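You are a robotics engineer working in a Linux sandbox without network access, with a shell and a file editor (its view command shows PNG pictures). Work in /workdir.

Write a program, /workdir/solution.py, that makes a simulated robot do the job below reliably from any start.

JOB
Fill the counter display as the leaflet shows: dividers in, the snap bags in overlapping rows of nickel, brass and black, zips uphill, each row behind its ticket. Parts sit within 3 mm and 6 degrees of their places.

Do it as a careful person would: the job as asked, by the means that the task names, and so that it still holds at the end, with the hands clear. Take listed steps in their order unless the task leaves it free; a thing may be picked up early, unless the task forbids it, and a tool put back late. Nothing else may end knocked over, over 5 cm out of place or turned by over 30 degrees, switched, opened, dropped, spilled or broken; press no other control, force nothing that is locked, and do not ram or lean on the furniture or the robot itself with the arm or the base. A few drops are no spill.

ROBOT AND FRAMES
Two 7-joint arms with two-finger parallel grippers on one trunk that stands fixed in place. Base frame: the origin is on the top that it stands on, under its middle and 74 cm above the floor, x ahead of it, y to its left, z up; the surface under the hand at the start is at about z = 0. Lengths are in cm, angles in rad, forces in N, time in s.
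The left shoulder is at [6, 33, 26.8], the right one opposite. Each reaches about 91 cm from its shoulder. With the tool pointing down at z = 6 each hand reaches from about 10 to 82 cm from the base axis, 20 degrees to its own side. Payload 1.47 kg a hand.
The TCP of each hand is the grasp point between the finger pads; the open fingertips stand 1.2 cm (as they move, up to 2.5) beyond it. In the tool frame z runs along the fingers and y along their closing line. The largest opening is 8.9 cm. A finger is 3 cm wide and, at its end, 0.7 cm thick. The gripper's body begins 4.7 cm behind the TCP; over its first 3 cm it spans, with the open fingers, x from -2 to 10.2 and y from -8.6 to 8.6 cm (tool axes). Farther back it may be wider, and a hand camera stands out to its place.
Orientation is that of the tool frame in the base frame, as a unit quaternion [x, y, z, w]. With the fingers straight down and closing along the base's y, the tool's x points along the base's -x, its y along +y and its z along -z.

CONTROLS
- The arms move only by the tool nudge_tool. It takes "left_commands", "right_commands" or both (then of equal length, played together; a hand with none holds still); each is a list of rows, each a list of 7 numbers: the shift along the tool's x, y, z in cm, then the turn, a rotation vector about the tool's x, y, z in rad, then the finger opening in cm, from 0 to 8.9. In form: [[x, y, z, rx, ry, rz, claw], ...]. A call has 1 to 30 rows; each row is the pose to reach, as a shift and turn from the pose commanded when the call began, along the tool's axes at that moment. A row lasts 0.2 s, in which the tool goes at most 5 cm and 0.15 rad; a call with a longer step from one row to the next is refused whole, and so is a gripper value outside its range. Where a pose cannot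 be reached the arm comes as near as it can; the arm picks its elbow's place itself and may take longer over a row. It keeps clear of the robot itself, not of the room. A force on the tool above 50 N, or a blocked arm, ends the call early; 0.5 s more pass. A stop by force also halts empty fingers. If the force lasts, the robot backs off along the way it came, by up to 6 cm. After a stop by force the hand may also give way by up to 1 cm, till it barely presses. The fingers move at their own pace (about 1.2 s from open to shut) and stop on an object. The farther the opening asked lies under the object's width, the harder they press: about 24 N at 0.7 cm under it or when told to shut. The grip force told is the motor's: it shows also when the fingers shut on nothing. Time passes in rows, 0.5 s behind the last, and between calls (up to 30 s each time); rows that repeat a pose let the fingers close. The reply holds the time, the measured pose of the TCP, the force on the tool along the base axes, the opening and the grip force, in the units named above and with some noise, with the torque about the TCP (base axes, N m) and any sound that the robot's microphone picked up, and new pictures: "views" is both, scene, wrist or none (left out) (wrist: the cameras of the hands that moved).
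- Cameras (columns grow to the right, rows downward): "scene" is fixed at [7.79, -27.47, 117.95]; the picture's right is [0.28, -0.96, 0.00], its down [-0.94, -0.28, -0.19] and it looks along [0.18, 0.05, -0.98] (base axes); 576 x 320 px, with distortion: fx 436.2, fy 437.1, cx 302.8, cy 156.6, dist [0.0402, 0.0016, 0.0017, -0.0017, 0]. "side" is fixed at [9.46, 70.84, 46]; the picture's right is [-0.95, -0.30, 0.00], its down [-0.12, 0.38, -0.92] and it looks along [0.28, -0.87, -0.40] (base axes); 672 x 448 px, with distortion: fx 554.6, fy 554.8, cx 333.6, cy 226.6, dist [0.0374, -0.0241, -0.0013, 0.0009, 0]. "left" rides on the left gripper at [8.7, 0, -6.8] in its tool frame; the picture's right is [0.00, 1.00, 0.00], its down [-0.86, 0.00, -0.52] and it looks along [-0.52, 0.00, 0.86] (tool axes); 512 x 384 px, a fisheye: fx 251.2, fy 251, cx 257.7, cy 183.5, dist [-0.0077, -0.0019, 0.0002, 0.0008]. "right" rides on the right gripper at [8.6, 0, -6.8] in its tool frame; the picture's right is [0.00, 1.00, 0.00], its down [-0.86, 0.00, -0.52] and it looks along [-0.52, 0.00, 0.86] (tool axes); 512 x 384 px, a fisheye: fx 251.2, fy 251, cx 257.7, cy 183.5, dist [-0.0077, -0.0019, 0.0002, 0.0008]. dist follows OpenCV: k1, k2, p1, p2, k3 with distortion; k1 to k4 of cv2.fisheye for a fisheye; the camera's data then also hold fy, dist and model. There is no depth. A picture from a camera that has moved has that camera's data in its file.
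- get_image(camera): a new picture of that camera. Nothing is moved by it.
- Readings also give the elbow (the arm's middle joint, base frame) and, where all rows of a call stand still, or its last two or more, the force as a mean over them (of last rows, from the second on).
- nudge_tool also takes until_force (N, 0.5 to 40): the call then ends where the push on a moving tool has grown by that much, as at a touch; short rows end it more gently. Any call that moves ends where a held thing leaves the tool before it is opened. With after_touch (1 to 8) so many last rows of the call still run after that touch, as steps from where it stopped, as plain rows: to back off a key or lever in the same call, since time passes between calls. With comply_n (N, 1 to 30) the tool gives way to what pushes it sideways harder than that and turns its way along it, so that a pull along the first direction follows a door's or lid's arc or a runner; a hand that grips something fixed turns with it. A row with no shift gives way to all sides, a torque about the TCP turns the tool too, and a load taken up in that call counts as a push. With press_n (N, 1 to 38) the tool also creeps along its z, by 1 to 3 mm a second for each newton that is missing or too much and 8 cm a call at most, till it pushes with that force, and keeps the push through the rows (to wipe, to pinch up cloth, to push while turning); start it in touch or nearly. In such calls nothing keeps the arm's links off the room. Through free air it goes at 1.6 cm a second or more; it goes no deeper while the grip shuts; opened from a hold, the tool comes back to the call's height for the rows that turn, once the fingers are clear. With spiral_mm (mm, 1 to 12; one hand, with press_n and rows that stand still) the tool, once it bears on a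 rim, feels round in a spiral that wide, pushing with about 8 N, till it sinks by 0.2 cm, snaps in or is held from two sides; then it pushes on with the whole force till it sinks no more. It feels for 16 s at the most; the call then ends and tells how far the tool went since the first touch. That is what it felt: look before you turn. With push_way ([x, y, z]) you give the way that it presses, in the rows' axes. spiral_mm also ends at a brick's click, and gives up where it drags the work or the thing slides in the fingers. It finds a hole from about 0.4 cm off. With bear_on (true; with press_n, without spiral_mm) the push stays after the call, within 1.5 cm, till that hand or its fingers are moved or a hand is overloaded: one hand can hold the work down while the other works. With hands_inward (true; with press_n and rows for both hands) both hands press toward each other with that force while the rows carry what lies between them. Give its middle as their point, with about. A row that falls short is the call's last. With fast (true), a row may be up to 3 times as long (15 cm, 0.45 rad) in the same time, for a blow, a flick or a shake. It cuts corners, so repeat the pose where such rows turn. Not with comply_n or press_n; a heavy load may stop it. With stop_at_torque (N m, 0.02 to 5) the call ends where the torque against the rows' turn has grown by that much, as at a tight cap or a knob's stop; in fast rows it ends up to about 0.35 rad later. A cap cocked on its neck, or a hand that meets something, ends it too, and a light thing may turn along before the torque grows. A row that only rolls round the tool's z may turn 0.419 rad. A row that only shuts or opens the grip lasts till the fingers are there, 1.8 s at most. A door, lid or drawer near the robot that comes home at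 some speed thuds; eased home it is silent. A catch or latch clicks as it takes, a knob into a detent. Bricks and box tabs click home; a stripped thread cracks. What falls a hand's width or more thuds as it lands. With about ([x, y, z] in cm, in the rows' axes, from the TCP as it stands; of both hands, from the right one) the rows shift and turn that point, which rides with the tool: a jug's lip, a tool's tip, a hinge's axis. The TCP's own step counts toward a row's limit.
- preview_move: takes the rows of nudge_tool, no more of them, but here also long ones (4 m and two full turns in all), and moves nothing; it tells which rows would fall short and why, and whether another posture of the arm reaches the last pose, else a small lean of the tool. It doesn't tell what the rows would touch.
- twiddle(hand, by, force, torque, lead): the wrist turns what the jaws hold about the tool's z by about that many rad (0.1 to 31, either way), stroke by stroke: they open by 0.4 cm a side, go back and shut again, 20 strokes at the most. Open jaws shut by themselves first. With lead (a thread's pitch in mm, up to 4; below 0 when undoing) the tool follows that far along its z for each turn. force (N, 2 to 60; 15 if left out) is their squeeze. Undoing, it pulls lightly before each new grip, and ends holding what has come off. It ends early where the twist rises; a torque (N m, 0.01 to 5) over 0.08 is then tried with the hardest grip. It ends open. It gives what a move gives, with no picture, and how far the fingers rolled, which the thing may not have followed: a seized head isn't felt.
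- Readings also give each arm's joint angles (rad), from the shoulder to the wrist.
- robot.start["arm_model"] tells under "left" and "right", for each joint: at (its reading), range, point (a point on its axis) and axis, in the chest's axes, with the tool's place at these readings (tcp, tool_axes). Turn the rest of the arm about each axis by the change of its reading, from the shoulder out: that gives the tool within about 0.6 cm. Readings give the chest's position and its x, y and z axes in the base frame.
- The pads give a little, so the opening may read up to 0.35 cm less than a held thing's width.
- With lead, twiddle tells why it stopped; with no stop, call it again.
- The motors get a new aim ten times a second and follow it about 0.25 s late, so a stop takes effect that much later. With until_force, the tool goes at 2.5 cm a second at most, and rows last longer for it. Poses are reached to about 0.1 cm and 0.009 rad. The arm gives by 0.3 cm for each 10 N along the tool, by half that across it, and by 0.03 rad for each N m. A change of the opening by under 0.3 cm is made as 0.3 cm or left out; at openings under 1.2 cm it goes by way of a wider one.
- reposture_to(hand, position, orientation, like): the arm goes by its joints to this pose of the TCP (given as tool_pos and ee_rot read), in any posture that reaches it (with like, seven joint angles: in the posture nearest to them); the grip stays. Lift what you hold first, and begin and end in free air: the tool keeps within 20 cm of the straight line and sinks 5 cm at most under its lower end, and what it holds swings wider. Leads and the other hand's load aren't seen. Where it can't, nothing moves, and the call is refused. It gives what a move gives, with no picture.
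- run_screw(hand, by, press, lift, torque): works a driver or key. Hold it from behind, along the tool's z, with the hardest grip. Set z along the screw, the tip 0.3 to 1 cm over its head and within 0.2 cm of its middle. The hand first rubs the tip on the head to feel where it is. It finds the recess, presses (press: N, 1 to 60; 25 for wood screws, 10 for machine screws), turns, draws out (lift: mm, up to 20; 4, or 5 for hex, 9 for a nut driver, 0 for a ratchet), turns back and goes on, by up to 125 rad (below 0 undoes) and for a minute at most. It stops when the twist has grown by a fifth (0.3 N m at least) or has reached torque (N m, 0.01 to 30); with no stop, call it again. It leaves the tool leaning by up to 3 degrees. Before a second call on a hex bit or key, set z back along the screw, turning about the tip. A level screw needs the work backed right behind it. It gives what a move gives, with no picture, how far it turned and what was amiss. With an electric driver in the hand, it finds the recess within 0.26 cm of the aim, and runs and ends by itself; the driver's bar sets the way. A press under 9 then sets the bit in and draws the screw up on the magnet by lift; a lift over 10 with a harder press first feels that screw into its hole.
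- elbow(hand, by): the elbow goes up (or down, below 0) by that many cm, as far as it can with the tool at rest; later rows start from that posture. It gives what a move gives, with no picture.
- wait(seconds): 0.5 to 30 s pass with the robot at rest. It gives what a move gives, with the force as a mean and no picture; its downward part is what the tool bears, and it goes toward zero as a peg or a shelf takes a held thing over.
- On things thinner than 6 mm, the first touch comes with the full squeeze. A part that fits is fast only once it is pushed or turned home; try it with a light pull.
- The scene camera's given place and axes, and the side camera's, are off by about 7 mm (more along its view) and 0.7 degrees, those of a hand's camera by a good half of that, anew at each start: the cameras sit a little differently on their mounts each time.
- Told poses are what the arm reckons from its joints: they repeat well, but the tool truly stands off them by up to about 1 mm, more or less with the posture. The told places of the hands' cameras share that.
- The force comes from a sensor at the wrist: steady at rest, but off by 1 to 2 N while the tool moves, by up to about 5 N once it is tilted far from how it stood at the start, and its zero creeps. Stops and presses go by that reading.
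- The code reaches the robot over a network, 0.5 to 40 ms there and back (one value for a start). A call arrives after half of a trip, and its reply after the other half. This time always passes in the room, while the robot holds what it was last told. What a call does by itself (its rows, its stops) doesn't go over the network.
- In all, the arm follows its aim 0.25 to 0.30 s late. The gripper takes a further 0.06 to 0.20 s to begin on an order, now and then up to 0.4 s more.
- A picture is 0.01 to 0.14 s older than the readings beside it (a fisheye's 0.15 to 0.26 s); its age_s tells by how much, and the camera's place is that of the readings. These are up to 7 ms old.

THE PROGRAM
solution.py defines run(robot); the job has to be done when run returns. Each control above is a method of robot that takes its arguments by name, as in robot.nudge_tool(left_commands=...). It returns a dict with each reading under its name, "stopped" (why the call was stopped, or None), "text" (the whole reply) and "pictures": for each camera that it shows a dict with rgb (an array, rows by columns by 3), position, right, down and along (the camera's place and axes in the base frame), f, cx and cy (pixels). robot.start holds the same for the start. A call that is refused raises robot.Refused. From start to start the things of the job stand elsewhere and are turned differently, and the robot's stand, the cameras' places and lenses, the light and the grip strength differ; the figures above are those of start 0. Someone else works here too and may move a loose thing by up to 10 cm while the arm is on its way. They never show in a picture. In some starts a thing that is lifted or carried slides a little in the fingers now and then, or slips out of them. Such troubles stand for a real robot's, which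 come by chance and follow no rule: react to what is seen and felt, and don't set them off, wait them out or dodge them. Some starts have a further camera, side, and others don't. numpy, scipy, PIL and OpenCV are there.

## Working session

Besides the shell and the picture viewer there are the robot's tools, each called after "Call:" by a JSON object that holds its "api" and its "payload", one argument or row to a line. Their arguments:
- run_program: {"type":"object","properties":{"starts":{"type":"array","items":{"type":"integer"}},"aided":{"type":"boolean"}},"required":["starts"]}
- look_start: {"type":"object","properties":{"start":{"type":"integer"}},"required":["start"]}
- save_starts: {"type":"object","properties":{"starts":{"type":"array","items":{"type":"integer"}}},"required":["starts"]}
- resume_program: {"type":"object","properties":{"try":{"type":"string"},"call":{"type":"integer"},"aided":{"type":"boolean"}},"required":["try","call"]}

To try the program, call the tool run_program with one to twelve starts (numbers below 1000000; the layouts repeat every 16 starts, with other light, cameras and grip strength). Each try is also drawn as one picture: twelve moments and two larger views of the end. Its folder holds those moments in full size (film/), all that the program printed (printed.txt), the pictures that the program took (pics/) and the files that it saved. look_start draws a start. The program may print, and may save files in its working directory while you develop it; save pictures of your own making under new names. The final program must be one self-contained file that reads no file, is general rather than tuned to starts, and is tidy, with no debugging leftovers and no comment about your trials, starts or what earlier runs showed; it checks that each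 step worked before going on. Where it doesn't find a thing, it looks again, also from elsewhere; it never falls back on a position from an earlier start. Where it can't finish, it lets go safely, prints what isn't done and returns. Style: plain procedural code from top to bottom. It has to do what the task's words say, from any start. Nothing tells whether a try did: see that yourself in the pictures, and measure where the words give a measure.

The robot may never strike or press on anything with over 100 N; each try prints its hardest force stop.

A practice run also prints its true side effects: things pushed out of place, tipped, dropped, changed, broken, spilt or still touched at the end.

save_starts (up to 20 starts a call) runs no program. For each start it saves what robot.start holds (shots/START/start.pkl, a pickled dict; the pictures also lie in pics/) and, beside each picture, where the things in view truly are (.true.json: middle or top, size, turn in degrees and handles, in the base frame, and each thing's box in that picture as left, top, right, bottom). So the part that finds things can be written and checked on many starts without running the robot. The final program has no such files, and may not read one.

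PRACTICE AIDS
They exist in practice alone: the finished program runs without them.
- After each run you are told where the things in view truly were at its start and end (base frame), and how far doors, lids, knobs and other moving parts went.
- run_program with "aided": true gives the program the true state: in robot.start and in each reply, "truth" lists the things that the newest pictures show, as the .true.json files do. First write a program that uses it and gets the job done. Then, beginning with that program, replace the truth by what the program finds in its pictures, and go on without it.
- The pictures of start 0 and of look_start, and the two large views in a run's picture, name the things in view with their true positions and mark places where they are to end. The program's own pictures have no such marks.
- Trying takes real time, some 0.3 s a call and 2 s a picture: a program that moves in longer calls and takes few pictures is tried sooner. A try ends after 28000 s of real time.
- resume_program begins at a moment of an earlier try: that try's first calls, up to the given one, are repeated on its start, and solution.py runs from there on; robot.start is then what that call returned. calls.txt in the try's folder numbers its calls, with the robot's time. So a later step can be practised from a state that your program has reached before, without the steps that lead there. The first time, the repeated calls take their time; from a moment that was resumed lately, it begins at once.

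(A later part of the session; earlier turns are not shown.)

```bash
cd /workdir; cat dev/p3_cam.py; cat dev/p4_see.py
```

```text
# ---------------------------------------------------------------- cameras

def make_view(picture):
    axes = Rotation.from_matrix(np.stack([picture['right'], picture['down'], picture['along']], 1)).as_matrix()
    camera = np.array(picture['position'], float), axes
    return {'rgb': np.ascontiguousarray(picture['rgb']), 'told': camera, 'camera': camera, 'hand': None,
            'focal': np.array([picture['f'], picture.get('fy', picture['f'])]),
            'centre': np.array([picture['cx'], picture['cy']]), 'fisheye': picture.get('model') == 'fisheye',
            'dist': np.r_[picture.get('dist', []), np.zeros(5)]}


def remount(view, mount):
    """Apply a hand camera's mounting error (shift and turn in its own axes) to a view."""
    view['camera'] = chain(view['told'], (mount[:3], rotmat(mount[3:])))
    return view


def snap(st, hand):
    """A picture from a hand's camera, once the arm has come to rest."""
    time.sleep(0.4)
    view = make_view(st['robot'].get_image(camera=hand)['pictures'][hand])
    view.update(hand=hand, gap=gap_now(st, hand), tool=chain(view['told'], invert(st['lens'][hand])))
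    st['view'] = remount(view, st['mount'][hand])
    return view


def project(view, points):
    q = (points - view['camera'][0]) @ view['camera'][1]
    k = view['dist']
    if view['fisheye']:
        r = np.hypot(q[..., 0], q[..., 1]) + 1e-12
        angle = np.arctan2(r, q[..., 2])
        a2 = angle * angle
        xy = q[..., :2] * (angle * (1 + a2 * (k[0] + a2 * (k[1] + a2 * (k[2] + a2 * k[3])))) / r)[..., None]
    else:
        a, b = (np.clip(q[..., i] / np.maximum(q[..., 2], 1e-3), -1.2, 1.2) for i in (0, 1))
        r2 = a * a + b * b
        s = 1 + r2 * (k[0] + r2 * (k[1] + r2 * k[4]))
        xy = np.stack([a * s + 2 * k[2] * a * b + k[3] * (r2 + 2 * a * a),
                       b * s + k[2] * (r2 + 2 * b * b) + 2 * k[3] * a * b], -1)
    return view['centre'] + view['focal'] * xy


def sample(image, pixels, fill=0):
    pixels = np.asarray(pixels, np.float32)
    flat = pixels.reshape(-1, pixels.shape[-2], 2)
    out = cv2.remap(image, flat[..., 0], flat[..., 1], cv2.INTER_LINEAR, borderValue=fill)
    return out.reshape(pixels.shape[:-1] + image.shape[2:])


def open_pixels(view):
    """1 where the picture shows the room, 0 outside the lens's circle and where the hand itself is."""
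    if 'open' not in view:
        height, width = view['rgb'].shape[:2]
        mask = np.zeros((height, width), np.uint8)
        mask[2:-2, 2:-2] = 1
        if view['hand']:
            rows, cols = np.mgrid[:height, :width]
            mask[np.hypot(cols - width / 2, rows - height / 2) > 0.485 * width] = 0
            g, tip = view['gap'] / 2, fingertip(view['gap'])
            parts = [corners((-2, 0, 2.4), np.linspace(-6, 6, 7), (-4.4, -7))]
            for side in (-1, 1):
                parts.append(corners((-1.8, 1.9), (side * (g - 0.15), side * (g + 1.05)), (tip + 0.15, tip - 6)))
                parts.append(np.r_[corners((-1.8, 2.1), (side * (g - 0.6), side * (g + 1.8)), (tip - 3.7, tip - 7)),
                                   corners((-1.5, 1.8), (side * (g + 5),), (tip - 5.6, tip - 8))])
            for part in parts:
                outline = project(view, apply(view['tool'], part)).astype(np.float32)
                cv2.fillConvexPoly(mask, cv2.convexHull(outline).round().astype(np.int32), 0)
        view['open'] = mask.astype(np.float32)
    return view['open']


def look_pose(st, hand, target, distance, heading, pitch):
    """The tool's pose that puts the target a little above the picture's middle, clear of the fingers."""
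    rot = tool_down(heading, pitch)
    eye, axes = st['lens'][hand]
    return np.asarray(target, float) - rot @ (eye + distance * axes @ [0, -0.12, 1]), rot


def look(st, hand, target, distance, headings=None, pitch=-0.45):
    """Picture the target from the easiest of the headings. Returns the view, or None."""
    headings = np.arange(8) * np.pi / 4 if headings is None else headings
    gap, here = gap_now(st, hand), joints_now(st, hand)
    for lean in (pitch, pitch + 0.35, pitch + 0.7):
        options = []
        for heading in headings:
            pose = look_pose(st, hand, target, distance, heading, lean)
            pose[0][2] = max(pose[0][2], CARRY_FLOOR + 2.5 if st['surveyed'] else HIGH)
            found = postures(st, hand, [pose], gap)
            if found:
                options.append((min(o[0] + effort(o[1], here) for o in found), pose, found))
        for _, pose, found in sorted(options, key=lambda o: o[0])[:3]:
            if travel(st, hand, pose, found):
                return snap(st, hand)
    return None


# ---------------------------------------------------------------- finding things in pictures

# Layers of a picture: four measures, then colour classes that run from 0 to 1.
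LIGHT, HAZE, TINT, GLARE, BLUE, YELLOW, GREY, WOOD, WHITE, DARK = range(10)


def ramp(values, low, high):
    return np.clip((values - low) / (high - low), 0, 1)


def layers(view):
    """The picture's colours, judged against the table's wood so that light and colour cast drop out."""
    if 'layers' not in view:
        rgb = cv2.GaussianBlur(view['rgb'].astype(np.float32), (0, 0), 0.6)
        tint = np.log((rgb[..., 2] + 6) / (rgb[..., 0] + 6))
        lit = (open_pixels(view) > 0) & (rgb.sum(2) > 120) & (rgb.max(2) < 250)
        counts, bins = np.histogram(tint[lit], 70, (-1.0, -0.3))
        likely = ndimage.gaussian_filter1d(counts + 1.0, 3) * np.exp(-((bins[1:] + 0.6) / 0.2) ** 2)
        tint -= bins[np.argmax(likely)]
        table = rgb[lit & (np.abs(tint) < 0.06)]
        wood = np.median(table, axis=0) if len(table) > 200 else np.array([155.0, 124.0, 84.0])
        haze = rgb[..., 2] / wood[2] - rgb[..., 0] / wood[0]
        grey = ramp(tint, 0.15, 0.35) * ramp(tint, 0.85, 0.7)
        yellow = ndimage.grey_closing(ramp(haze, -0.02, -0.12) * ramp(tint, -0.05, -0.25), 5)
        glare = cv2.GaussianBlur((view['rgb'][..., 0] / wood[0]) ** 2.2, (0, 0), 0.6)
        light = 0.7 * np.sqrt(rgb.sum(2) / wood.sum())
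        dark = ndimage.grey_closing(ramp(light, 0.58, 0.3) * ramp(tint, -0.2, -0.06), 5)
        view['layers'] = np.array([light, 0.5 * haze, 0.4 * tint, 0.3 * glare, ramp(tint, 0.8, 0.95), yellow, grey,
                                   ramp(np.abs(tint), 0.3, 0.17), ramp(haze, 0.1, 0.5) * grey, dark], np.float32)
    return view['layers']


def values_at(view, layer, points):
    """A layer's values at points of the room; nan where the picture doesn't show them."""
    pixels = project(view, points)
    return np.where(sample(open_pixels(view), pixels) > 0.99, sample(layers(view)[layer], pixels), np.nan)


def pattern(*groups):
    """A template from groups of (points, layer, weight of the whole group)."""
    return (np.vstack([g[0] for g in groups]), np.concatenate([[g[1]] * len(g[0]) for g in groups]),
            np.concatenate([[g[2] / len(g[0])] * len(g[0]) for g in groups]))


def outline(half_x, half_y, z, step):
    xs, ys = (np.linspace(-h, h, int(2 * h / step) + 2) for h in (half_x, half_y))
    return np.r_[corners(xs, (-half_y, half_y), (z,)), corners((-half_x, half_x), ys[1:-1], (z,))]


def search(views, template, frame, reach, cell, yaws, blockers=(), count=1, spacing=3.0):
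    """The best places and turns of a template in a frame's plane, within reach of its origin, as (score, pose)."""
    points, kinds, weights = template
    pad = int(np.hypot(points[:, 0], points[:, 1]).max() / cell) + 2
    xs, ys = (cell * np.arange(-int(r / cell) - pad, int(r / cell) + pad + 1) for r in np.broadcast_to(reach, 2))
    coarse = apply(frame, np.stack(np.broadcast_arrays(xs[::4, None], ys[None, ::4], 2.0), -1))
    clear = [cv2.resize((~hidden(v['camera'][0], coarse, blockers)).astype(np.float32), (len(ys), len(xs)))
             for v in views]
    maps = {}
    for z in np.unique(points[:, 2]):
        grid = apply(frame, np.stack(np.broadcast_arrays(xs[:, None], ys[None, :], z), -1))
        totals, shares = dict.fromkeys(kinds[points[:, 2] == z], 0.0), 0.003
        for view, free in zip(views, clear):
            pixels = project(view, grid).astype(np.float32)
            nearness = (30 / np.linalg.norm(grid - view['camera'][0], axis=-1)) ** 3
            share = (sample(open_pixels(view), pixels) * free * nearness).astype(np.float32)
            shares = shares + share
            for kind in totals:
                totals[kind] = totals[kind] + share * sample(layers(view)[kind], pixels)
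        maps.update({(z, kind): total / shares for kind, total in totals.items()})
    rows, cols = len(xs) - 2 * pad, len(ys) - 2 * pad
    best, best_yaw = np.full((rows, cols), -9.0, np.float32), np.zeros((rows, cols))
    for yaw in yaws:
        score = np.zeros((rows, cols), np.float32)
        steps = (points @ turn(Z, yaw).T / cell).round().astype(int) + pad
        for (i, j, _), z, kind, weight in zip(steps, points[:, 2], kinds, weights):
            score += np.float32(weight) * maps[z, kind][i:i + rows, j:j + cols]
        best_yaw[score > best] = yaw
        best = np.maximum(best, score)
    found = []
    for _ in range(count):
        i, j = np.unravel_index(np.argmax(best), best.shape)
        found.append((float(best[i, j]), chain(frame, flat_pose(xs[pad + i], ys[pad + j], best_yaw[i, j]))))
        best[np.hypot(np.arange(rows)[:, None] - i, np.arange(cols) - j) * cell < spacing] = -9
    return found


def degrees(low, high, step):
    return np.radians(np.arange(low, high + step / 2, step))


def edge(a, b, across, layer, pieces, band=0.0, seen_from=(0, 0, 0)):
    """A straight edge that is brighter toward across or, with band, a dark (below 0: bright) stripe that half wide."""
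    ends = np.linspace(a, b, pieces + 1)
    return np.array([[*ends[i], *ends[i + 1], *across, *seen_from, layer, band] for i in range(pieces)], float)


def measure(view, pose, edges, reach, blockers):
    """Where a picture shows the edges: their middles, the pixels found, the pixel normals and the contrasts."""
    middle, eye = (edges[:, :3] + edges[:, 3:6]) / 2, view['camera'][0]
    facing = (((apply(invert(pose), eye) - middle) * edges[:, 9:12]).sum(1) > 1.3) | ~edges[:, 9:12].any(1)
    points = apply(pose, np.linspace(edges[:, :3], edges[:, 3:6], 7, axis=1))
    line = project(view, points)
    seen = (sample(open_pixels(view), line) > 0.99) & ~hidden(eye, points, blockers)
    along = line[:, -1] - line[:, 0]
    length = np.linalg.norm(along, axis=1)
    normal = along[:, ::-1] * [-1, 1] / (length[:, None] + 1e-9)
    scale = ((project(view, apply(pose, middle + 0.1 * edges[:, 6:9])) - line[:, 3]) * normal).sum(1) / 0.1
    use = facing & seen[:, 1:-1].all(1) & (length > 0.8) & (np.abs(scale) > 2.5)
    if not use.any():
        return np.zeros((0, 3)), np.zeros((0, 2)), np.zeros((0, 2)), np.zeros(0)
    line, normal = line[use], (normal * np.sign(scale)[:, None])[use]
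    layer, band, index = edges[use, 12].astype(int), edges[use, 13], np.arange(use.sum())
    half, steps = np.maximum(np.abs(scale[use] * band), 0.9), np.arange(-reach, reach + 0.01, 0.25)
    image = np.dstack(layers(view)[:4])

    def rise_at(offset, sign):
        ends = []
        for side in (1, -1):
            spots = line[:, :, None] + (steps + offset[:, None] + side)[:, None, :, None] * normal[:, None, None]
            spots = spots.astype(np.float32).reshape(len(index), -1, 2)
            values = cv2.remap(image, spots[..., 0], spots[..., 1], cv2.INTER_CUBIC, borderMode=cv2.BORDER_REPLICATE)
            ends.append(values.reshape(len(index), 7, len(steps), 4).mean(1))
        return sign[:, None] * (ends[0] - ends[1])[index, :, layer]

    stripe = (rise_at(half, np.sign(band)) + rise_at(-half, -np.sign(band))) / 2
    response = np.where(band[:, None] == 0, rise_at(0 * half, np.ones(len(index))), stripe)
    top = np.argmax(response, 1)
    k = np.clip(top, 1, len(steps) - 2)
    before, peak, after = (response[index, k + d] for d in (-1, 0, 1))
    offset = steps[k] + 0.25 * np.clip((before - after) / (2 * (before - 2 * peak + after) - 1e-9), -1, 1)
    return middle[use], line[:, 3] + offset[:, None] * normal, normal, np.where(top == k, peak, 0)


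def fit(view, first, edges, reaches, slack, blockers=(), own=()):
    """Fit a thing's edges to a picture; slack is how far each of its six coordinates is likely to be off.

    Returns the pose, the share of the edges in sight that agree with it, and their number."""
    values, slack, pose = np.zeros(6), np.array(slack, float), first

    def misses(values):
        pose = chain(first, (values[:3], rotmat(values[3:])))
        return pose, ((project(view, apply(pose, middle)) - pixel) * normal).sum(1)

    def cost(values):
        miss = misses(values)[1][strong] / width
        return np.r_[np.sign(miss) * np.sqrt(np.log1p(miss ** 2)) * max(width / 0.3, 1), values / slack]

    for reach in reaches:
        middle, pixel, normal, contrast = measure(view, pose, edges, reach, [*blockers, *(placed(pose, s) for s in own)])
        strong, width = contrast > 0.025, reach / 5
        if strong.sum() < 3:
            return pose, 0.0, 0
        values = least_squares(cost, values, x_scale=slack, max_nfev=10).x
        pose, miss = misses(values)
    agree = strong & (np.abs(miss) < 1)
    return pose, agree.mean(), int(agree.sum())


# ---------------------------------------------------------------- the display and the leaflets

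def ramp_z(tier, y):
    return FLOOR_Z + (y - RAMP_Y[tier]) * np.tan(SLOPE)


def display_edges():
    rows = []
    for side in (-1, 1):
        x = side * SLOT_X
        for tier, (near, far, pieces) in enumerate([(-7, -3.9, 3), (-1.2, 1.9, 3), (4.6, 10.2, 5)]):
            rows.append(edge([x, near, ramp_z(tier, near)], [x, far, ramp_z(tier, far)], X, LIGHT, pieces, 0.205))
        rows.append(edge([side * 12.56, -9, 3.32], [side * 12.56, 8, 3.32], -side * X, HAZE, 10, 0, -side * X))
    for x in LANE_X.values():
        for tier, y in enumerate(STRIP_Y):
            z = ramp_z(tier, y)
            rows.append(edge([x - 3.3, y, z], [x + 3.3, y, z], [0, -0.93, -0.37], LIGHT, 4))
        mouth = np.array([x, POCKET_Y, POCKET_Z])
        rows.append(edge(mouth - 2.6 * X, mouth + 2.6 * X, Y, LIGHT, 4, 0.24))
        rows.append(edge(mouth + [-3.2, -0.68, 0], mouth + [3.2, -0.68, 0], Y, HAZE, 4, 0, 5 * Y))
        for end in (-X, X):
            rows.append(edge(mouth + 3.11 * end - 0.12 * Y, mouth + 3.11 * end + 0.12 * Y, end, LIGHT, 1))
            rows.append(edge(mouth + 3.57 * end - 0.5 * Y, mouth + 3.57 * end + 0.5 * Y, -end, LIGHT, 1, 0, end / 3))
    rows.append(edge([-12, 11.38, 4.51], [12, 11.38, 4.51], -Y, HAZE, 12, 0, -Y))
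    rows.append(edge([-12, -11.35, 0], [12, -11.35, 0], Z, HAZE, 12, 0, -Y))
    return np.vstack(rows)


def display_solids():
    boxes = [((-12.45, 12.45), (-11.3, 11.3), (0, 0.35)), ((-12.45, 12.45), (11.1, 11.3), (0, 4.45)),
             ((-12.45, 12.45), (-9.5, -9.3), (0, 2.6)), ((-12.45, -12.25), (-9.5, 11.3), (0, 3.25)),
             ((12.25, 12.45), (-9.5, 11.3), (0, 3.25))]
    ramps = [[[x, y, z] for x in (-12.2, 12.2) for y in RAMP_Y[k:k + 2] for z in (0, ramp_z(k, y) - 0.05)]
             for k in range(3)]
    return [solid(corners(*box)) for box in boxes] + [solid(np.array(points)) for points in ramps]


DISPLAY_EDGES, DISPLAY_SOLIDS = display_edges(), display_solids()
DISPLAY_PATTERN = pattern((outline(11.7, 10.4, 3.0, 2.0), BLUE, 1), (outline(13.6, 12.4, 3.0, 2.0), BLUE, -1))
LEAFLET = solid(np.array([[x, y, z] for x in (-22.5, 22.5) for y, z in ((-10.7, 0), (4.5, 27.5), (10, 0))]))
LEAFLET_PATTERN = pattern(
    (corners(np.linspace(-20, 20, 15), (-8.8,), (0.5,)), WOOD, -0.4),
    (np.array([[x, -9.4 + 0.553 * z, z] for x in (-20, -10, 0, 10, 20) for z in (4, 9, 16, 24)]), WOOD, -0.6),
    (corners(np.linspace(-20, 20, 15), (-10.8,), (0.5,)), WOOD, 0.6),
    (np.array([[x, -9.4 + 0.553 * z, z] for x in (-22.2, 22.2) for z in (0.5, 4, 9)]), WOOD, 0.4))
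FLAT = (1, 1, 0.1, 0.003, 0.003, 0.1)
FREE = (1, 1, 0.5, 0.02, 0.02, 0.1)


def fit_display(st, view, guess, reaches, slack=FLAT, blockers=()):
    """The display's pose and how well it agrees with the picture."""
    contents = [placed(spot, part['solid']) for part, spot in st['done']]
    pose, share, count = fit(view, guess, DISPLAY_EDGES, reaches, slack, [*st['stand'], *blockers],
                             DISPLAY_SOLIDS + contents)
    return pose, share if count >= 12 else 0.0


def spot_display(st, view, centre, blockers=()):
    """Search a picture for the display, turned any way. Returns its pose, or None."""
    score, rough = search([view], DISPLAY_PATTERN, flat_pose(*centre[:2], 0), 16, 0.3, degrees(0, 178, 2))[0]
    if score < 0.3:
        return None
    reach = np.clip(250 / np.linalg.norm(view['camera'][0] - rough[0]), 6, 12)
    fits = [fit_display(st, view, turned(rough, k * np.pi / 2), (reach, reach, 4, 2), FREE, blockers) for k in range(4)]
    pose, share = max(fits, key=lambda f: f[1])
    return pose if share > 0.65 else None


def level(pose):
    return flat_pose(*pose[0][:2], yaw_of(pose[1]))


def calibrate(st, hand, sightings):
    """Work out a hand camera's mounting error from the display's poses in several pictures."""
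    seen = [(view['told'], chain(invert(view['camera']), pose)) for view, pose in sightings]

    def misses(values):
        mount, display = (values[:3], rotmat(values[3:6])), invert(flat_pose(*values[6:]))
        gaps = [chain(display, chain(chain(told, mount), local)) for told, local in seen]
        return np.concatenate([values[:3] / 0.25, values[3:6] / 0.006, values[9:] / 0.05]
                              + [np.r_[shift / 0.06, rotvec(rot) / 0.003] for shift, rot in gaps])

    last = sightings[-1][1]
    values = least_squares(misses, np.r_[np.zeros(6), last[0][:2], yaw_of(last[1]), 0], loss='soft_l1', f_scale=3).x
    st['mount'][hand], st['display'] = values[:6], flat_pose(*values[6:9])


# ---------------------------------------------------------------- the parts

COLOUR = {'nickel': GREY, 'brass': YELLOW, 'black': GREY}
PILE_INSIDE = np.r_[outline(1.9, 2.5, 1.0, 0.8), outline(0.9, 1.3, 1.0, 1.2)]
PILE_AROUND = outline(2.9, 3.5, 1.0, 0.8)
PILE_RIM = {colour: pattern(*[(outline(2.3 + d, 2.93 + d, 0.9, 0.3), colour, -0.5 * np.sign(d))
                              for d in (-0.3, -0.12, 0.12, 0.3)]) for colour in (GREY, YELLOW)}
FLAP_INSIDE = np.r_[corners(np.linspace(-2, 2, 11), (4.8,), (0.9,)), corners((-2.2, 2.2), np.r_[3.5:4.8:5j], (0.9,))]
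FLAP_AROUND = np.r_[corners(np.linspace(-2, 2, 11), (5.6,), (0.9,)), corners((-2.95, 2.95), np.r_[3.5:4.8:5j], (0.9,))]
DIVIDER_TOP = np.r_[corners(np.r_[-9.6:-2.6:8j, 2.6:9.6:8j], (0,), (3.2,)), corners(np.r_[-1.2:1.2:4j], (0,), (5.0,))]
TICKET_FACE = corners(np.linspace(-2.6, 2.6, 7), (0,), (2.4, 3.1, 3.8))
TICKET_AROUND = np.r_[corners(np.linspace(-2.6, 2.6, 5), (-1.2, 1.2), (3.1,)), corners((-3.7, 3.7), (0,), (2.4, 3.1, 3.8))]


def top_edges(stretches, half):
    """The top of an upright plate as seen from above, from its stretches as (from, to, height)."""
    return np.vstack([edge([a, 0, z], [b, 0, z], Y, LIGHT, round((b - a) / 1.1), -half) for a, b, z in stretches])


def grip_on(heading, pitch, tip, reach=2.35):
    """The tool's pose in a part's frame, from the lowest point of the fingertips."""
    rot = tool_down(heading, pitch)
    return np.array(tip, float) + 1.5 * abs(np.sin(pitch)) * Z - reach * rot[:, 2], rot


def divider():
    top = np.vstack([top_edges([(-9.7, -2.6, 3.2), (-1.3, 1.3, 5.0), (2.6, 9.7, 3.2)], 0.15)]
                    + [edge([10 * end, -0.08, 3.2], [10 * end, 0.08, 3.2], -end * X, LIGHT, 1, 0, -5 * end * X)
                       for end in (-1, 1)])
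    sides = [edge([3 * end, 0.15 * side, 3.2], [9.7 * end, 0.15 * side, 3.2], -side * Y, GLARE, 10)
             for end in (-1, 1) for side in (-1, 1)]
    ends = [edge([10 * end, -0.08, 3.2], [10 * end, 0.08, 3.2], -end * X, GLARE, 1) for end in (-1, 1)]
    beside = np.r_[DIVIDER_TOP + 0.9 * Y, DIVIDER_TOP - 0.9 * Y]
    beyond = corners((-11.2, -10.6, 10.6, 11.2), (0,), (3.2,))
    return {'name': 'divider', 'kind': 'divider', 'finish': None,
            'pattern': pattern((DIVIDER_TOP, WHITE, 1.15), (beside, WHITE, -1.2), (beyond, WHITE, -0.3)),
            'yaws': degrees(0, 178, 2), 'look': (21, -0.45, (0.35, -0.35)),
            'edges': top, 'top edges': top, 'held edges': np.vstack(sides + ends), 'seen from above': X + Y,
            'grips': [(4 * abs(pitch), grip_on(heading, pitch, (0, 0, 3.4)))
                      for heading in (0, np.pi) for pitch in (0, -0.2, 0.2, -0.4)],
            'open': 2.0, 'shut': 0.0, 'width': 0.3, 'release': 1.4, 'camera floor': 6.2, 'lead': 0, 'aside': 0,
            'way in': ((-0.2, 5.3), (-0.2, 4.5), (-0.2, 2.9), (0.08, 2.9), (0.03, -0.15)), 'allowed': 1.0,
            'points': corners(np.linspace(-10, 10, 7), (0,), (0.4, 3.2)),
            'solid': solid(np.r_[corners((-10, 10), (-0.35, 0.35), (0.4, 3.3)),
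                                 corners((-1.7, 1.7), (-0.35, 0.35), (5.1,))])}


def ticket(finish):
    """Each finish has a layer in which it stands out from the wood, as brighter (1) or darker (-1)."""
    colour, layer, sign = {'nickel': (GREY, TINT, 1), 'brass': (YELLOW, HAZE, -1), 'black': (DARK, LIGHT, -1)}[finish]
    rim = [edge([3.03 * end, 0, 1.8], [3.03 * end, 0, 3.9], -sign * end * X, layer, 3) for end in (-1, 1)]
    rim.append(edge([-2.8, 0, 4.13], [2.8, 0, 4.13], -sign * Z, layer, 5))
    held = []
    for end in (-X, X):
        held += [edge(3 * end + 0.7 * Z, 3 * end + 3.7 * Z, Y, layer, 3, -0.1 * sign, end),
                 edge(3 * end + [0, -0.05, 0.4], 3 * end + [0, 0.05, 0.4], -sign * end, layer, 1, 0, 4 * end),
                 edge(0.2 * end + 4 * Z, 2.8 * end + 4 * Z, Y, layer, 4, -0.1 * sign),
                 edge(3 * end + [0, -0.05, 4], 3 * end + [0, 0.05, 4], -sign * end, layer, 1, 0, -4 * end)]
    return {'name': finish + ' ticket', 'kind': 'ticket', 'finish': finish,
            'pattern': pattern((TICKET_FACE, colour, 1), (TICKET_AROUND, colour, -1.2)),
            'yaws': degrees(0, 175, 5), 'look': (20, 0.25, (1.25, 1.57, 1.9)),
            'edges': np.vstack(rim), 'held edges': np.vstack(held), 'seen from above': Y,
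            'top edges': top_edges([(-2.7, 2.7, 4.0)], 0.1),
            'grips': [(3 * abs(pitch), grip_on(heading, pitch, (2.4 * np.cos(heading) * -pitch, 0, 2.8)))
                      for heading in (0, np.pi) for pitch in (0, -0.25, 0.25, -0.5, 0.5, -0.7)],
            'open': 2.0, 'shut': 0.0, 'width': 0.2, 'release': 1.3, 'camera floor': 5.6, 'lead': 0, 'aside': -1.6,
            'way in': ((-1.6, 4.0), (0, 1.8), (0, -0.1)), 'allowed': 0.55,
            'points': corners((-3, 0, 3), (0,), (0.4, 4.0)),
            'solid': solid(corners((-3.3, 3.3), (-0.4, 0.4), (0.4, 4.1)))}


def bag(finish, tier=0):
    """Beside the dividers' tabs, the fingers must lean toward the bag's foot for the knuckles to stay clear."""
    colour = COLOUR[finish]
    leans = (0.19, 0.36, 0.52) if tier else (0.19, 0.36, 0.52, 0.75, 0)
    return {'name': finish + ' bag', 'kind': 'bag', 'finish': finish,
            'pattern': pattern((PILE_INSIDE, colour, 1), (PILE_AROUND, colour, -1)),
            'yaws': degrees(0, 170, 10), 'look': (18, -0.45, (0.8, 1.57, 2.35)),
            'grips': [(12 * (lean - 0.19) ** 2, grip_on(side * np.pi / 2, -side * lean, (0, 0, 0.25), 2.3))
                      for side in (1, -1) for lean in leans],
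            'open': 6.8, 'shut': 4.15, 'width': 4.8, 'release': 5.4, 'camera floor': 6.2, 'lead': 1.0, 'aside': 0,
            'seen from above': X, 'points': corners((-2.6, 2.6), (-3.3, 1, 5.5), (0, 1.8)),
            'solid': solid(corners((-2.6, 2.6), (-3.3, 3.6), (-0.1, 1.8)))}


def shine(views, pose, inside, around, percentile):
    """How bright a part is against what lies around it."""
    ratios = []
    for view in views:
        part, rest = (values_at(view, LIGHT, apply(pose, points)) for points in (inside, around))
        if np.isfinite(part).mean() > 0.6 and np.isfinite(rest).mean() > 0.3:
            ratios.append((np.nanpercentile(part, percentile) / np.nanmedian(rest)) ** 2)
    return np.median(ratios) if ratios else np.nan


def wrong_finish(part, views, pose):
    """Nickel and black share a tint; they differ in brightness."""
    if part['finish'] not in ('nickel', 'black'):
        return False
    if part['kind'] == 'bag':
        bright = shine(views, pose, PILE_INSIDE, outline(3.1, 3.7, 1.0, 0.8), 70) / 0.68
    else:
        bright = shine(views, pose, TICKET_FACE, TICKET_AROUND, 50) / 0.42
    return bright < 1 if part['finish'] == 'nickel' else bright > 1


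def flap(view, pose):
    """How clearly the clear film of a zip flap stands out beyond the pile's +y end."""
    steps = values_at(view, HAZE, apply(pose, FLAP_INSIDE)) - values_at(view, HAZE, apply(pose, FLAP_AROUND))
    return np.nanmedian(steps) if np.isfinite(steps).sum() > 7 else np.nan


def fit_pile(view, part, rough, reach, swing_degrees):
    """A pile's exact pose near a rough one, as (score, pose)."""
    yaws = degrees(-swing_degrees, swing_degrees, 1.0)
    return search([view], PILE_RIM[COLOUR[part['finish']]], rough, reach, 0.05, yaws)[0]
```

```bash
cd /workdir; cat dev/p5_job.py
```

```text
# ---------------------------------------------------------------- looking around

SWEEP = ((0, 0), (4, 28), (4, -28), (-14, 36), (-14, -36), (18, -34), (18, 30), (-16, 0), (0, 52), (0, -52))
HOVER = 7.5


def look_any(st, target, distance, headings=None, pitch=-0.45):
    return (look(st, st['main'], target, distance, headings, pitch)
            or look(st, other(st['main']), target, distance, headings, pitch))


def sweep(st, distance, offsets):
    """Pictures of the table around the display."""
    views = [look_any(st, st['display'][0] + [*offset, 0], distance) for offset in offsets]
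    return [view for view in views if view]


def find_display(st):
    """Find the display roughly with the fixed camera, then exactly from above. Returns that view."""
    for attempt in range(3):
        scene = make_view(st['robot'].get_image(camera='scene')['pictures']['scene'])
        found = search([scene], DISPLAY_PATTERN, flat_pose(40, 0, 0), (40, 100), 0.7, degrees(0, 175, 5), (), 2, 15)
        places = [pose[0] for score, pose in found if score > 0.15]
        if attempt == 2:
            places += [np.array([32.0, y, 0]) for y in (0, -25, 25, -50, 50, -75, 75)]
        for place in places:
            st['main'] = min(HANDS, key=lambda h: apart(place, st['arms'][h]['base']))
            view = look(st, st['main'], place, 42)
            pose = view and spot_display(st, view, place)
            if pose:
                st['display'] = level(pose)
                return view
        take_over(st, HANDS[attempt % 2])
        park(st, HANDS[attempt % 2])
    raise Setback('the display is nowhere to be seen')


def calibrate_hand(st, hand):
    """Picture the display from all sides, to learn how a hand's camera sits on its mount."""
    sightings = []
    for quarter in range(4):
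        headings = yaw_of(st['display'][1]) + quarter * np.pi / 2 + np.array([-0.4, 0.4])
        view = look(st, hand, st['display'][0] + 2 * Z, 25, headings, -0.1)
        pose = view and spot_display(st, view, st['display'][0])
        if pose:
            sightings = [s for s in sightings if apart(s[1][0], pose[0]) < 1.5] + [(view, pose)]
            st['display'] = level(pose)
    if len(sightings) < 2:
        raise Setback(f"the {hand} hand's camera can't make out the display")
    calibrate(st, hand, sightings)
    note('calibrated', hand, len(sightings), st['mount'][hand], st['display'][0], np.degrees(yaw_of(st['display'][1])))  #dbg
    st['calibrated'].append(hand)
    return [view for view, _ in sightings]


def survey(st):
    """Map the table from high up, then calibrate the camera of the hand that is nearer to the display."""
    for hand in HANDS:
        rise(st, hand, HIGH)
    views = [find_display(st), *sweep(st, 44, SWEEP[1:3])]
    beyond = flat_pose(65, st['display'][0][1], 0)
    for score, rough in search(views, LEAFLET_PATTERN, beyond, (25, 90), 0.7, degrees(-150, -30, 3), (), 2, 35):
        note('leaflet %.2f' % score, rough[0], np.degrees(yaw_of(rough[1])))  #dbg
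        if score > 0.55:
            exact = search(views, LEAFLET_PATTERN, rough, 2, 0.25, degrees(-4, 4, 1))[0][1]
            st['leaflets'].append(placed(exact, LEAFLET))
    st['surveyed'] = True
    views += calibrate_hand(st, st['main'])
    st['views'] = [remount(view, st['mount'][view['hand']]) for view in views]


def is_loose(st, pose):
    """Whether a place lies on the open table."""
    local = apply(invert(st['display']), pose[0])
    return (abs(local[0]) > 13 or abs(local[1]) > 12) and clearance(pose[0] + Z, tall_solids(st)) > 0.3


def candidates(st, part, views, centre, reach, count):
    """Places on the open table that look like the part, as (score, pose), the best first."""
    found = search(views, part['pattern'], flat_pose(*centre[:2], 0), reach, 0.2, part['yaws'], tall_solids(st), count)
    found = [(score - 0.3 * wrong_finish(part, views, pose), pose) for score, pose in found if is_loose(st, pose)]
    return sorted([f for f in found if f[0] > 0.42], key=lambda f: -f[0])


def guesses(st, part):
    """Likely places of a part: from the first pictures of the table, then from new ones."""
    taken = [placed(pose, kind['solid']) for kind, pose in st['emptied']]
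    found = [f for f in candidates(st, part, st['views'], st['display'][0], (36, 60), 24)
             if clearance(f[1][0] + Z, taken) > 0.8]
    note('guesses', part['name'], ['%.2f (%.0f,%.0f)' % (s, *p[0][:2]) for s, p in found[:5]])  #dbg
    yield from [pose for kind, pose in st['emptied'][::-1] if kind['kind'] == part['kind'] == 'ticket'][:1]
    yield from [pose for score, pose in found[:3] if score > 0.7 * found[0][0]]
    for offset in SWEEP:
        for view in sweep(st, 34, [offset]):
            found = candidates(st, part, [view], view['camera'][0], 26, 12)
            note('sweep', offset, ['%.2f (%.0f,%.0f)' % (s, *p[0][:2]) for s, p in found[:5]])  #dbg
            yield from [pose for _, pose in found[:2]]


def refine(part, view, rough, edges):
    """A standing or lying part's exact pose near a rough one, or None if it isn't there."""
    if part['kind'] == 'bag':
        score, pose = fit_pile(view, part, rough, 0.9, 12)
        note('  pile %.2f' % score, pose[0], truth_error(part, pose))  #dbg
        return pose if score > 0.18 else None
    pose, share, count = fit(view, rough, part[edges], (6, 4, 2), (0.5, 0.5, 0.03, 0.002, 0.002, 0.05))
    note('  plate %.2f %d' % (share, count), pose[0], truth_error(part, pose))  #dbg
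    return level(pose) if share >= 0.6 and count >= (3 if edges == 'top edges' else 6) else None


def recognise(st, part, view, near):
    """The exact pose of such a part in a picture, near the given place if there are several, or None."""
    for _, rough in sorted(candidates(st, part, [view], near, 16, 10), key=lambda f: apart(f[1][0], near) / 40 - f[0])[:3]:
        rough = search([view], part['pattern'], rough, 0.6, 0.1, degrees(-6, 6, 1.5))[0][1]
        pose = refine(part, view, rough, 'edges')
        if pose and not wrong_finish(part, [view], pose):
            return pose
    return None


def inspect(st, part, guess):
    """Look closely at a likely place. Returns the part's pose, with a bag's zip toward +y, or None."""
    distance, pitch, slants = part['look']
    used = []
    for _ in range(4):
        headings = [yaw_of(guess[1]) + half + slant for half in (0, np.pi) for slant in slants]
        headings = [h for h in headings if all(abs(wrap(h - u)) > 0.15 for u in used)]
        view = look_any(st, guess[0] + 2 * Z, distance, headings, pitch) or look_any(st, guess[0] + Z, distance + 7)
        pose = view and recognise(st, part, view, guess[0])
        if pose is None:
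            return None
        if apart(pose[0], guess[0]) < 4 and abs(wrap(yaw_of(pose[1]) - yaw_of(guess[1]), np.pi)) < 0.5:
            if part['kind'] != 'bag':
                return pose
            ahead, behind = flap(view, pose), flap(view, turned(pose, np.pi))
            note('  flap %.3f %.3f shine %.2f' % (ahead, behind, shine([view], pose, PILE_INSIDE, outline(3.1, 3.7, 1.0, 0.8), 70)))  #dbg
            if max(ahead, behind) > 0.012 and max(ahead, behind) > 2.5 * min(ahead, behind):
                return pose if ahead > behind else turned(pose, np.pi)
            used.append(np.arctan2(-view['tool'][1][1, 0], -view['tool'][1][0, 0]))
        guess = pose
    return None


def track_display(st, view, blockers=(), trust=1.0):
    """Bring the display's pose up to date from a picture. Returns whether the picture showed it."""
    pose, share = fit_display(st, view, level(st['display']), (7, 4, 2), FLAT, blockers)
    if share < 0.65:
        pose = spot_display(st, view, st['display'][0], blockers)
    note('  display %.2f' % share, pose and pose[0], pose and np.degrees(yaw_of(pose[1])).round(2))  #dbg
    if pose is None:
        return False
    change = pose[0] - st['display'][0]
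    st['display'] = shifted(pose, (trust - 1) * change) if np.linalg.norm(change) < 0.3 else pose
    return True


def bare(view, pose):
    """What share of the table under and around a bag at this pose is bare in the picture."""
    wood = values_at(view, WOOD, apply(pose, corners(np.r_[-4.5:4.5:10j], np.r_[-4:6:11j], (0.9,))))
    return np.nan_to_num(wood, nan=0.7).mean()


# ---------------------------------------------------------------- picking and placing

def reach_for(st, hand, pose, gap, floor):
    """Postures in which the hand can come straight down to the pose with its camera above the floor's height."""
    if apply(pose, [10.2, 0, -5.9])[2] < floor:
        return []
    return postures(st, hand, [shifted(pose, HOVER * Z), pose], gap)


def choose(st, part, source, targets):
    """The easiest way to take a part to one of the targets, as (hand, grip, postures at the source, target)."""
    best, least = None, np.inf
    ways = [(penalty + 3 * (hand != st['main']), hand, grip) for hand in HANDS for penalty, grip in part['grips']]
    for penalty, hand, grip in sorted(ways, key=lambda w: w[0]):
        if penalty > least:
            break
        picks = reach_for(st, hand, chain(source, grip), part['open'], part['camera floor'])
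        for extra, target in targets:
            if not picks or penalty + picks[0][0] + extra > least:
                continue
            puts = reach_for(st, hand, chain(chain(st['display'], target), grip), part['release'], 5.3)
            for pick, put in ((a, b) for a in picks for b in puts):
                cost = penalty + extra + pick[0] + put[0] + effort(pick[1], put[1])
                if cost < least:
                    best, least = (hand, grip, [(p[0] + (p is not pick), p[1]) for p in picks], target), cost
    return best


def lower(st, hand, goal, force):
    """Go down gently till something firm is in the way. Returns how far the hand stays above the goal."""
    short = np.inf
    for _ in range(4):
        arrived = slide(st, hand, goal, 0.4, until_force=force)
        before, short = short, st['aim'][hand][0][2] - goal[0][2]
        note('  lower short %.2f' % short, st['now'][hand + '_contact_force']) if not arrived else 0  #dbg
        if arrived or short < 0.3 or before - short < 0.25:
            break
    return short


def let_go(st, hand, gap):
    """Open the fingers and draw the hand up."""
    st['load'] = None
    set_gap(st, hand, gap)
    rise(st, hand, st['aim'][hand][0][2] + HOVER + 1, 1.5)


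def held_pose(part, view, hold):
    """A plate's pose in the hand as the picture shows it; it may have slid down."""
    expected = chain(view['tool'], hold)
    for sag in (2.0, 0.02):
        pose, share, count = fit(view, expected, part['held edges'], (9, 5, 3, 2), (0.4, 0.1, sag, 0.003, 0.003, 0.02))
        if -1.8 < pose[0][2] - expected[0][2] < -0.4:
            break
    note('  held %.2f %d' % (share, count), chain(invert(expected), pose)[0], np.degrees(rotvec(chain(invert(expected), pose)[1])), view['gap'], 'TRUE', truth_held(part, expected))  #dbg
    if part['kind'] == 'divider' and share < 0.6:
        raise Setback("the divider doesn't sit straight in the fingers")
    return chain(invert(view['tool']), pose) if share >= 0.6 else hold


def pick(st, part, source, plan, opening):
    """Grasp and lift a part. Returns its pose in the hand."""
    hand, grip, options, _ = plan
    if hand not in st['calibrated']:
        calibrate_hand(st, hand)
    take_over(st, hand)
    set_gap(st, hand, opening)
    if not travel(st, hand, shifted(chain(source, grip), HOVER * Z), options):
        raise Setback(f"the hand can't get to the {part['name']}")
    seen = refine(part, snap(st, hand), source, 'top edges')
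    shift, rot = chain(invert(source), seen or source)
    if seen is None or np.linalg.norm(shift) > 0.85:
        raise Setback(f"the {part['name']} is no longer where it was")
    seen = chain(source, (shift * part['seen from above'], np.eye(3) if part['kind'] == 'bag' else rot))
    at = chain(seen, grip)
    if lower(st, hand, at, 5) > 0.6 or abs(set_gap(st, hand, part['shut']) - part['width']) > part['width'] / 10 + 0.1:
        note('  missed', gap_now(st, hand))  #dbg
        let_go(st, hand, opening)
        raise Setback(f"the fingers missed the {part['name']}")
    note('  gripped', gap_now(st, hand), st['now'][hand + '_grip_force'], st['now'][hand + '_contact_force'])  #dbg
    hold = invert(grip)
    st['emptied'].append((part, seen))
    st['load'] = {**part, 'from': at, 'points': apply(hold, part['points']),
                  'least gap': gap_now(st, hand) - min(0.35, part['width'] / 2)}
    slide(st, hand, shifted(st['aim'][hand], 1.5 * Z), 0.5)
    rise(st, hand, at[0][2] + HOVER + 0.5)
    if part['kind'] == 'bag':
        view = snap(st, hand)
        score, pose = fit_pile(view, part, chain(view['tool'], hold), (0.1, 2.5), 0)
        shift = apply(invert(chain(view['tool'], hold)), pose[0])[1] if score > 0.1 else 0.0
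        note('  held %.2f %.2f' % (score, shift), view['gap'], 'TRUE', truth_held(part, chain(view['tool'], hold)))  #dbg
        if abs(shift) > 1.3:
            raise Setback(f"the {part['name']} hangs off its middle")
        hold = chain(hold, (shift * Y, np.eye(3)))
    return hold


def hover(st, part, hand, hold, target, heights=()):
    """Hold a part over its target and picture both, then from the lower heights. Returns the tool's pose at the target."""
    heights, at = list(heights), chain(chain(st['display'], target), invert(hold))
    for round_number in range(len(heights) + 4):
        over, here = shifted(at, st['display'][1] @ [0, part['aside'], 0]), st['aim'][hand]
        if apart(over[0], here[0]) > 1.8 or np.linalg.norm(rotvec(at[1].T @ here[1])) > 0.1:
            rise(st, hand, at[0][2] + HOVER)
            if not travel(st, hand, shifted(over, HOVER * Z), reach_for(st, hand, at, part['release'], 0)):
                raise Setback(f"the {part['name']} can't be brought to its place")
        elif heights:
            slide(st, hand, shifted(over, heights.pop(0) * Z), 1.5)
        elif round_number:
            return at
        view = snap(st, hand)
        seen = hold if part['kind'] == 'bag' else held_pose(part, view, hold)
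        load = placed(chain(view['tool'], seen), part['solid'])
        if not track_display(st, view, [load], 0.5 if part['kind'] == 'bag' else 1.0):
            raise Setback('the display is out of sight')
        seat = apply(st['display'], target[0]), level(st['display'])[1] @ target[1]
        at = chain(seat, invert(seen))
    raise Setback('the display keeps moving')


def insert(st, part, hand, hold, target):
    """Lower a plate into its slot, a little to one side after another if it catches."""
    top = part['way in'][0][1]
    for shift in [(0, 0), (0.15, 0), (-0.15, 0), (0, 0.1), (0, -0.1), (0.3, 0), (-0.3, 0)]:
        at = hover(st, part, hand, hold, chain(target, ([*shift, 0], np.eye(3))), [top])
        least = 2.85 - apply(at, hand_points(part['width']))[:, 2].min()
        way = [shifted(at, st['display'][1] @ [0, back, max(height, least)]) for back, height in part['way in']]
        if all(lower(st, hand, goal, 3.5) < (part['allowed'] if goal is way[-1] else 0.4) for goal in way[1:]):
            return
        note('  insert failed', shift)  #dbg
        rise(st, hand, way[0][0][2], 0.5)
    raise Setback(f"the {part['name']} won't go into its slot")


def deliver(st, part, hand, hold, target):
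    if part['kind'] == 'bag':
        at = hover(st, part, hand, hold, target)
        if not slide(st, hand, shifted(at, 4 * Z), 1.5) or lower(st, hand, at, 4) > 1.5:
            raise Setback(f"something is in the way of the {part['name']}")
    else:
        insert(st, part, hand, hold, target)
    let_go(st, hand, part['release'])


def set_down(st, hand, pose):
    """Put the load down with the tool at the pose or, if the hand can't get there, right below it."""
    load = st['load']
    rise(st, hand, pose[0][2] + HOVER)
    if not travel(st, hand, shifted(pose, HOVER * Z), reach_for(st, hand, pose, load['release'], 0)):
        pose = shifted(st['aim'][hand], (pose[0][2] - st['aim'][hand][0][2]) * Z)
    lower(st, hand, pose, 4)
    let_go(st, hand, load['release'])


def relay(st, part, source, targets):
    """Carry a bag to a bare place from which it can be taken to a target. Returns its new pose, or None."""
    places = [pose for kind, pose in st['emptied'] if kind['kind'] == 'bag' and apart(pose[0], source[0]) > 9]
    for place in sorted(places, key=lambda p: apart(p[0], source[0])):
        ends = [(0, chain(invert(st['display']), pose)) for pose in (place, turned(place, np.pi))
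                if choose(st, part, pose, targets)]
        plan = choose(st, part, source, ends)
        view = plan and look_any(st, place[0], 22)
        if view and bare(view, place) > 0.93:
            hold, place = pick(st, part, source, plan, part['open']), chain(st['display'], plan[3])
            note('  relay to', place[0])  #dbg
            set_down(st, plan[0], chain(place, invert(hold)))
            return place
    return None


def drag(st, part, source, targets):
    """Draw a bag, with the fingertips on it, to where there is room to grasp it. Returns its new pose, or None."""
    goals = [shifted(source, length * way) for length in (4, 6.5) for way in RING]
    goals.sort(key=lambda goal: -bare(st['view'], goal) - 0.05 * min(clearance(goal[0] + Z, tall_solids(st)), 9))
    presses = [grip_on(heading, pitch, (0, 0, 1.7), 2.42) for pitch in (0, 0.12, 0.3, -0.3)
               for heading in np.arange(8) * np.pi / 4]
    for goal in [goal for goal in goals[:12] if choose(st, part, goal, targets)][:5] or goals[:2]:
        for hand, press in ((hand, press) for hand in (st['main'], other(st['main'])) for press in presses):
            at = chain(source, press)
            options = postures(st, hand, [shifted(at, HOVER * Z), at, chain(goal, press)], 0.0)
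            if options:
                take_over(st, hand)
                set_gap(st, hand, 0.0)
                if travel(st, hand, shifted(at, HOVER * Z), options):
                    lower(st, hand, shifted(at, -0.6 * Z), 3)
                    slide(st, hand, shifted(st['aim'][hand], -0.2 * Z))
                    note('  drag', goal[0] - source[0], st['aim'][hand][0] - at[0], st['now'][hand + '_contact_force'])  #dbg
                    slide(st, hand, shifted(st['aim'][hand], goal[0] - source[0]), 0.5)
                    note('  dragged', st['now'][hand + '_contact_force'])  #dbg
                    let_go(st, hand, 0.0)
                    return goal
    return None


def misfit(st, part, view, spot):
    """How far a part sits from its spot in the display: sideways, lengthways and turned."""
    expected = chain(st['display'], spot)
    if part['kind'] == 'bag':
        score, pose = fit_pile(view, part, expected, 1.2, 14)
    else:
        pose, score, _ = fit(view, expected, part['top edges'], (6, 4, 2), (0.3, 0.3, 0.3, 0.01, 0.02, 0.03))
    shift, rot = chain(invert(expected), pose)
    note('  misfit %.2f' % score, shift, np.degrees(rotvec(rot)), 'TRUE', truth_in_display(part, spot))  #dbg
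    return score, shift, rot


def attempt(st, part, source, targets, failures):
    """Take a part one step on. Returns the target that it is now on, or else where to look for it next."""
    plan = choose(st, part, source, targets)
    note(part['name'], 'at', source[0], 'plan', plan and (plan[0], plan[1][1][:, 2], plan[2][0][1]))  #dbg
    if part['kind'] == 'bag' and (plan is None or failures == 3):
        return None, (plan is None and relay(st, part, source, targets)) or drag(st, part, source, targets)
    if plan is None:
        return None, None
    hold = pick(st, part, source, plan, part['open'] if failures % 2 == 0 else part['release'] + 0.3)
    deliver(st, part, plan[0], hold, plan[3])
    return plan[3], None


def fill(st, part, spots):
    """Fetch a part and put it on one of the spots, given as (cost, pose in the display's frame)."""
    targets = [(cost, chain(spot, (part['lead'] * Y, np.eye(3)))) for cost, spot in spots]
    for guess in guesses(st, part):
        for failures in range(6):
            source = guess and inspect(st, part, guess)
            if not source:
                break
            if part['kind'] == 'ticket' and source[1][:, 1] @ source[0] < 0:
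                source = turned(source, np.pi)
            try:
                target, guess = attempt(st, part, source, targets, failures)
            except Setback as reason:
                note('SETBACK', reason)  #dbg
                target, guess = None, source
                if st['load']:
                    set_down(st, st['working'], st['load']['from'])
            if target:
                spot = chain(target, (-part['lead'] * Y, np.eye(3)))
                st['done'].append((part, spot))
                view = snap(st, st['working'])
                track_display(st, view, trust=0.5)
                misfit(st, part, view, spot)
                return
    raise Setback(f"no {part['name']} can be found and reached")


def bag_spot(finish, tier):
    rot = turn(X, SLOPE)
    return np.array([LANE_X[finish], RAMP_Y[tier], FLOOR_Z]) + rot @ [0, 3.5, 0.12], rot


def begin(robot):
    start = robot.start
    st = {'robot': robot, 'now': start, 'arms': {h: read_arm(start, h) for h in HANDS}, 'leaflets': [], 'done': [],
          'emptied': [], 'calibrated': [], 'surveyed': False, 'working': None, 'load': None,
          'gap': dict.fromkeys(HANDS, 8.9), 'mount': {h: np.zeros(6) for h in HANDS}, 'dice': np.random.default_rng(0)}
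    st['aim'] = {h: pose_now(st, h) for h in HANDS}
    st['lens'] = {h: chain(invert(st['aim'][h]), make_view(start['pictures'][h])['told']) for h in HANDS}
    st['stand'] = stand_solids(st)
    return st


def divider_spots(st):
    free = [x for x in (-SLOT_X, SLOT_X) if all(abs(spot[0][0] - x) > 1 for _, spot in st['done'])]
    return [(0, flat_pose(x, 0.9, yaw, 0.2)) for x in free for yaw in (np.pi / 2, -np.pi / 2)]


def ticket_spots(finish):
    return [(4 * half, flat_pose(LANE_X[finish], POCKET_Y, half * np.pi, 0.2)) for half in (0, 1)]


def run(robot):
    st = begin(robot)
    watch(st)  #dbg
    try:
        survey(st)
        for _ in range(2):
            fill(st, divider(), divider_spots(st))
        for tier in (2, 1, 0):
            for finish in FINISHES:
                fill(st, bag(finish, tier), [(0, bag_spot(finish, tier))])
        for finish in ('brass', 'black', 'nickel'):
            fill(st, ticket(finish), ticket_spots(finish))
        park(st, st['working'])
    except Setback as reason:
        print('Not finished:', reason)
    finally:  #dbg
        finish_log(st)  #dbg
```

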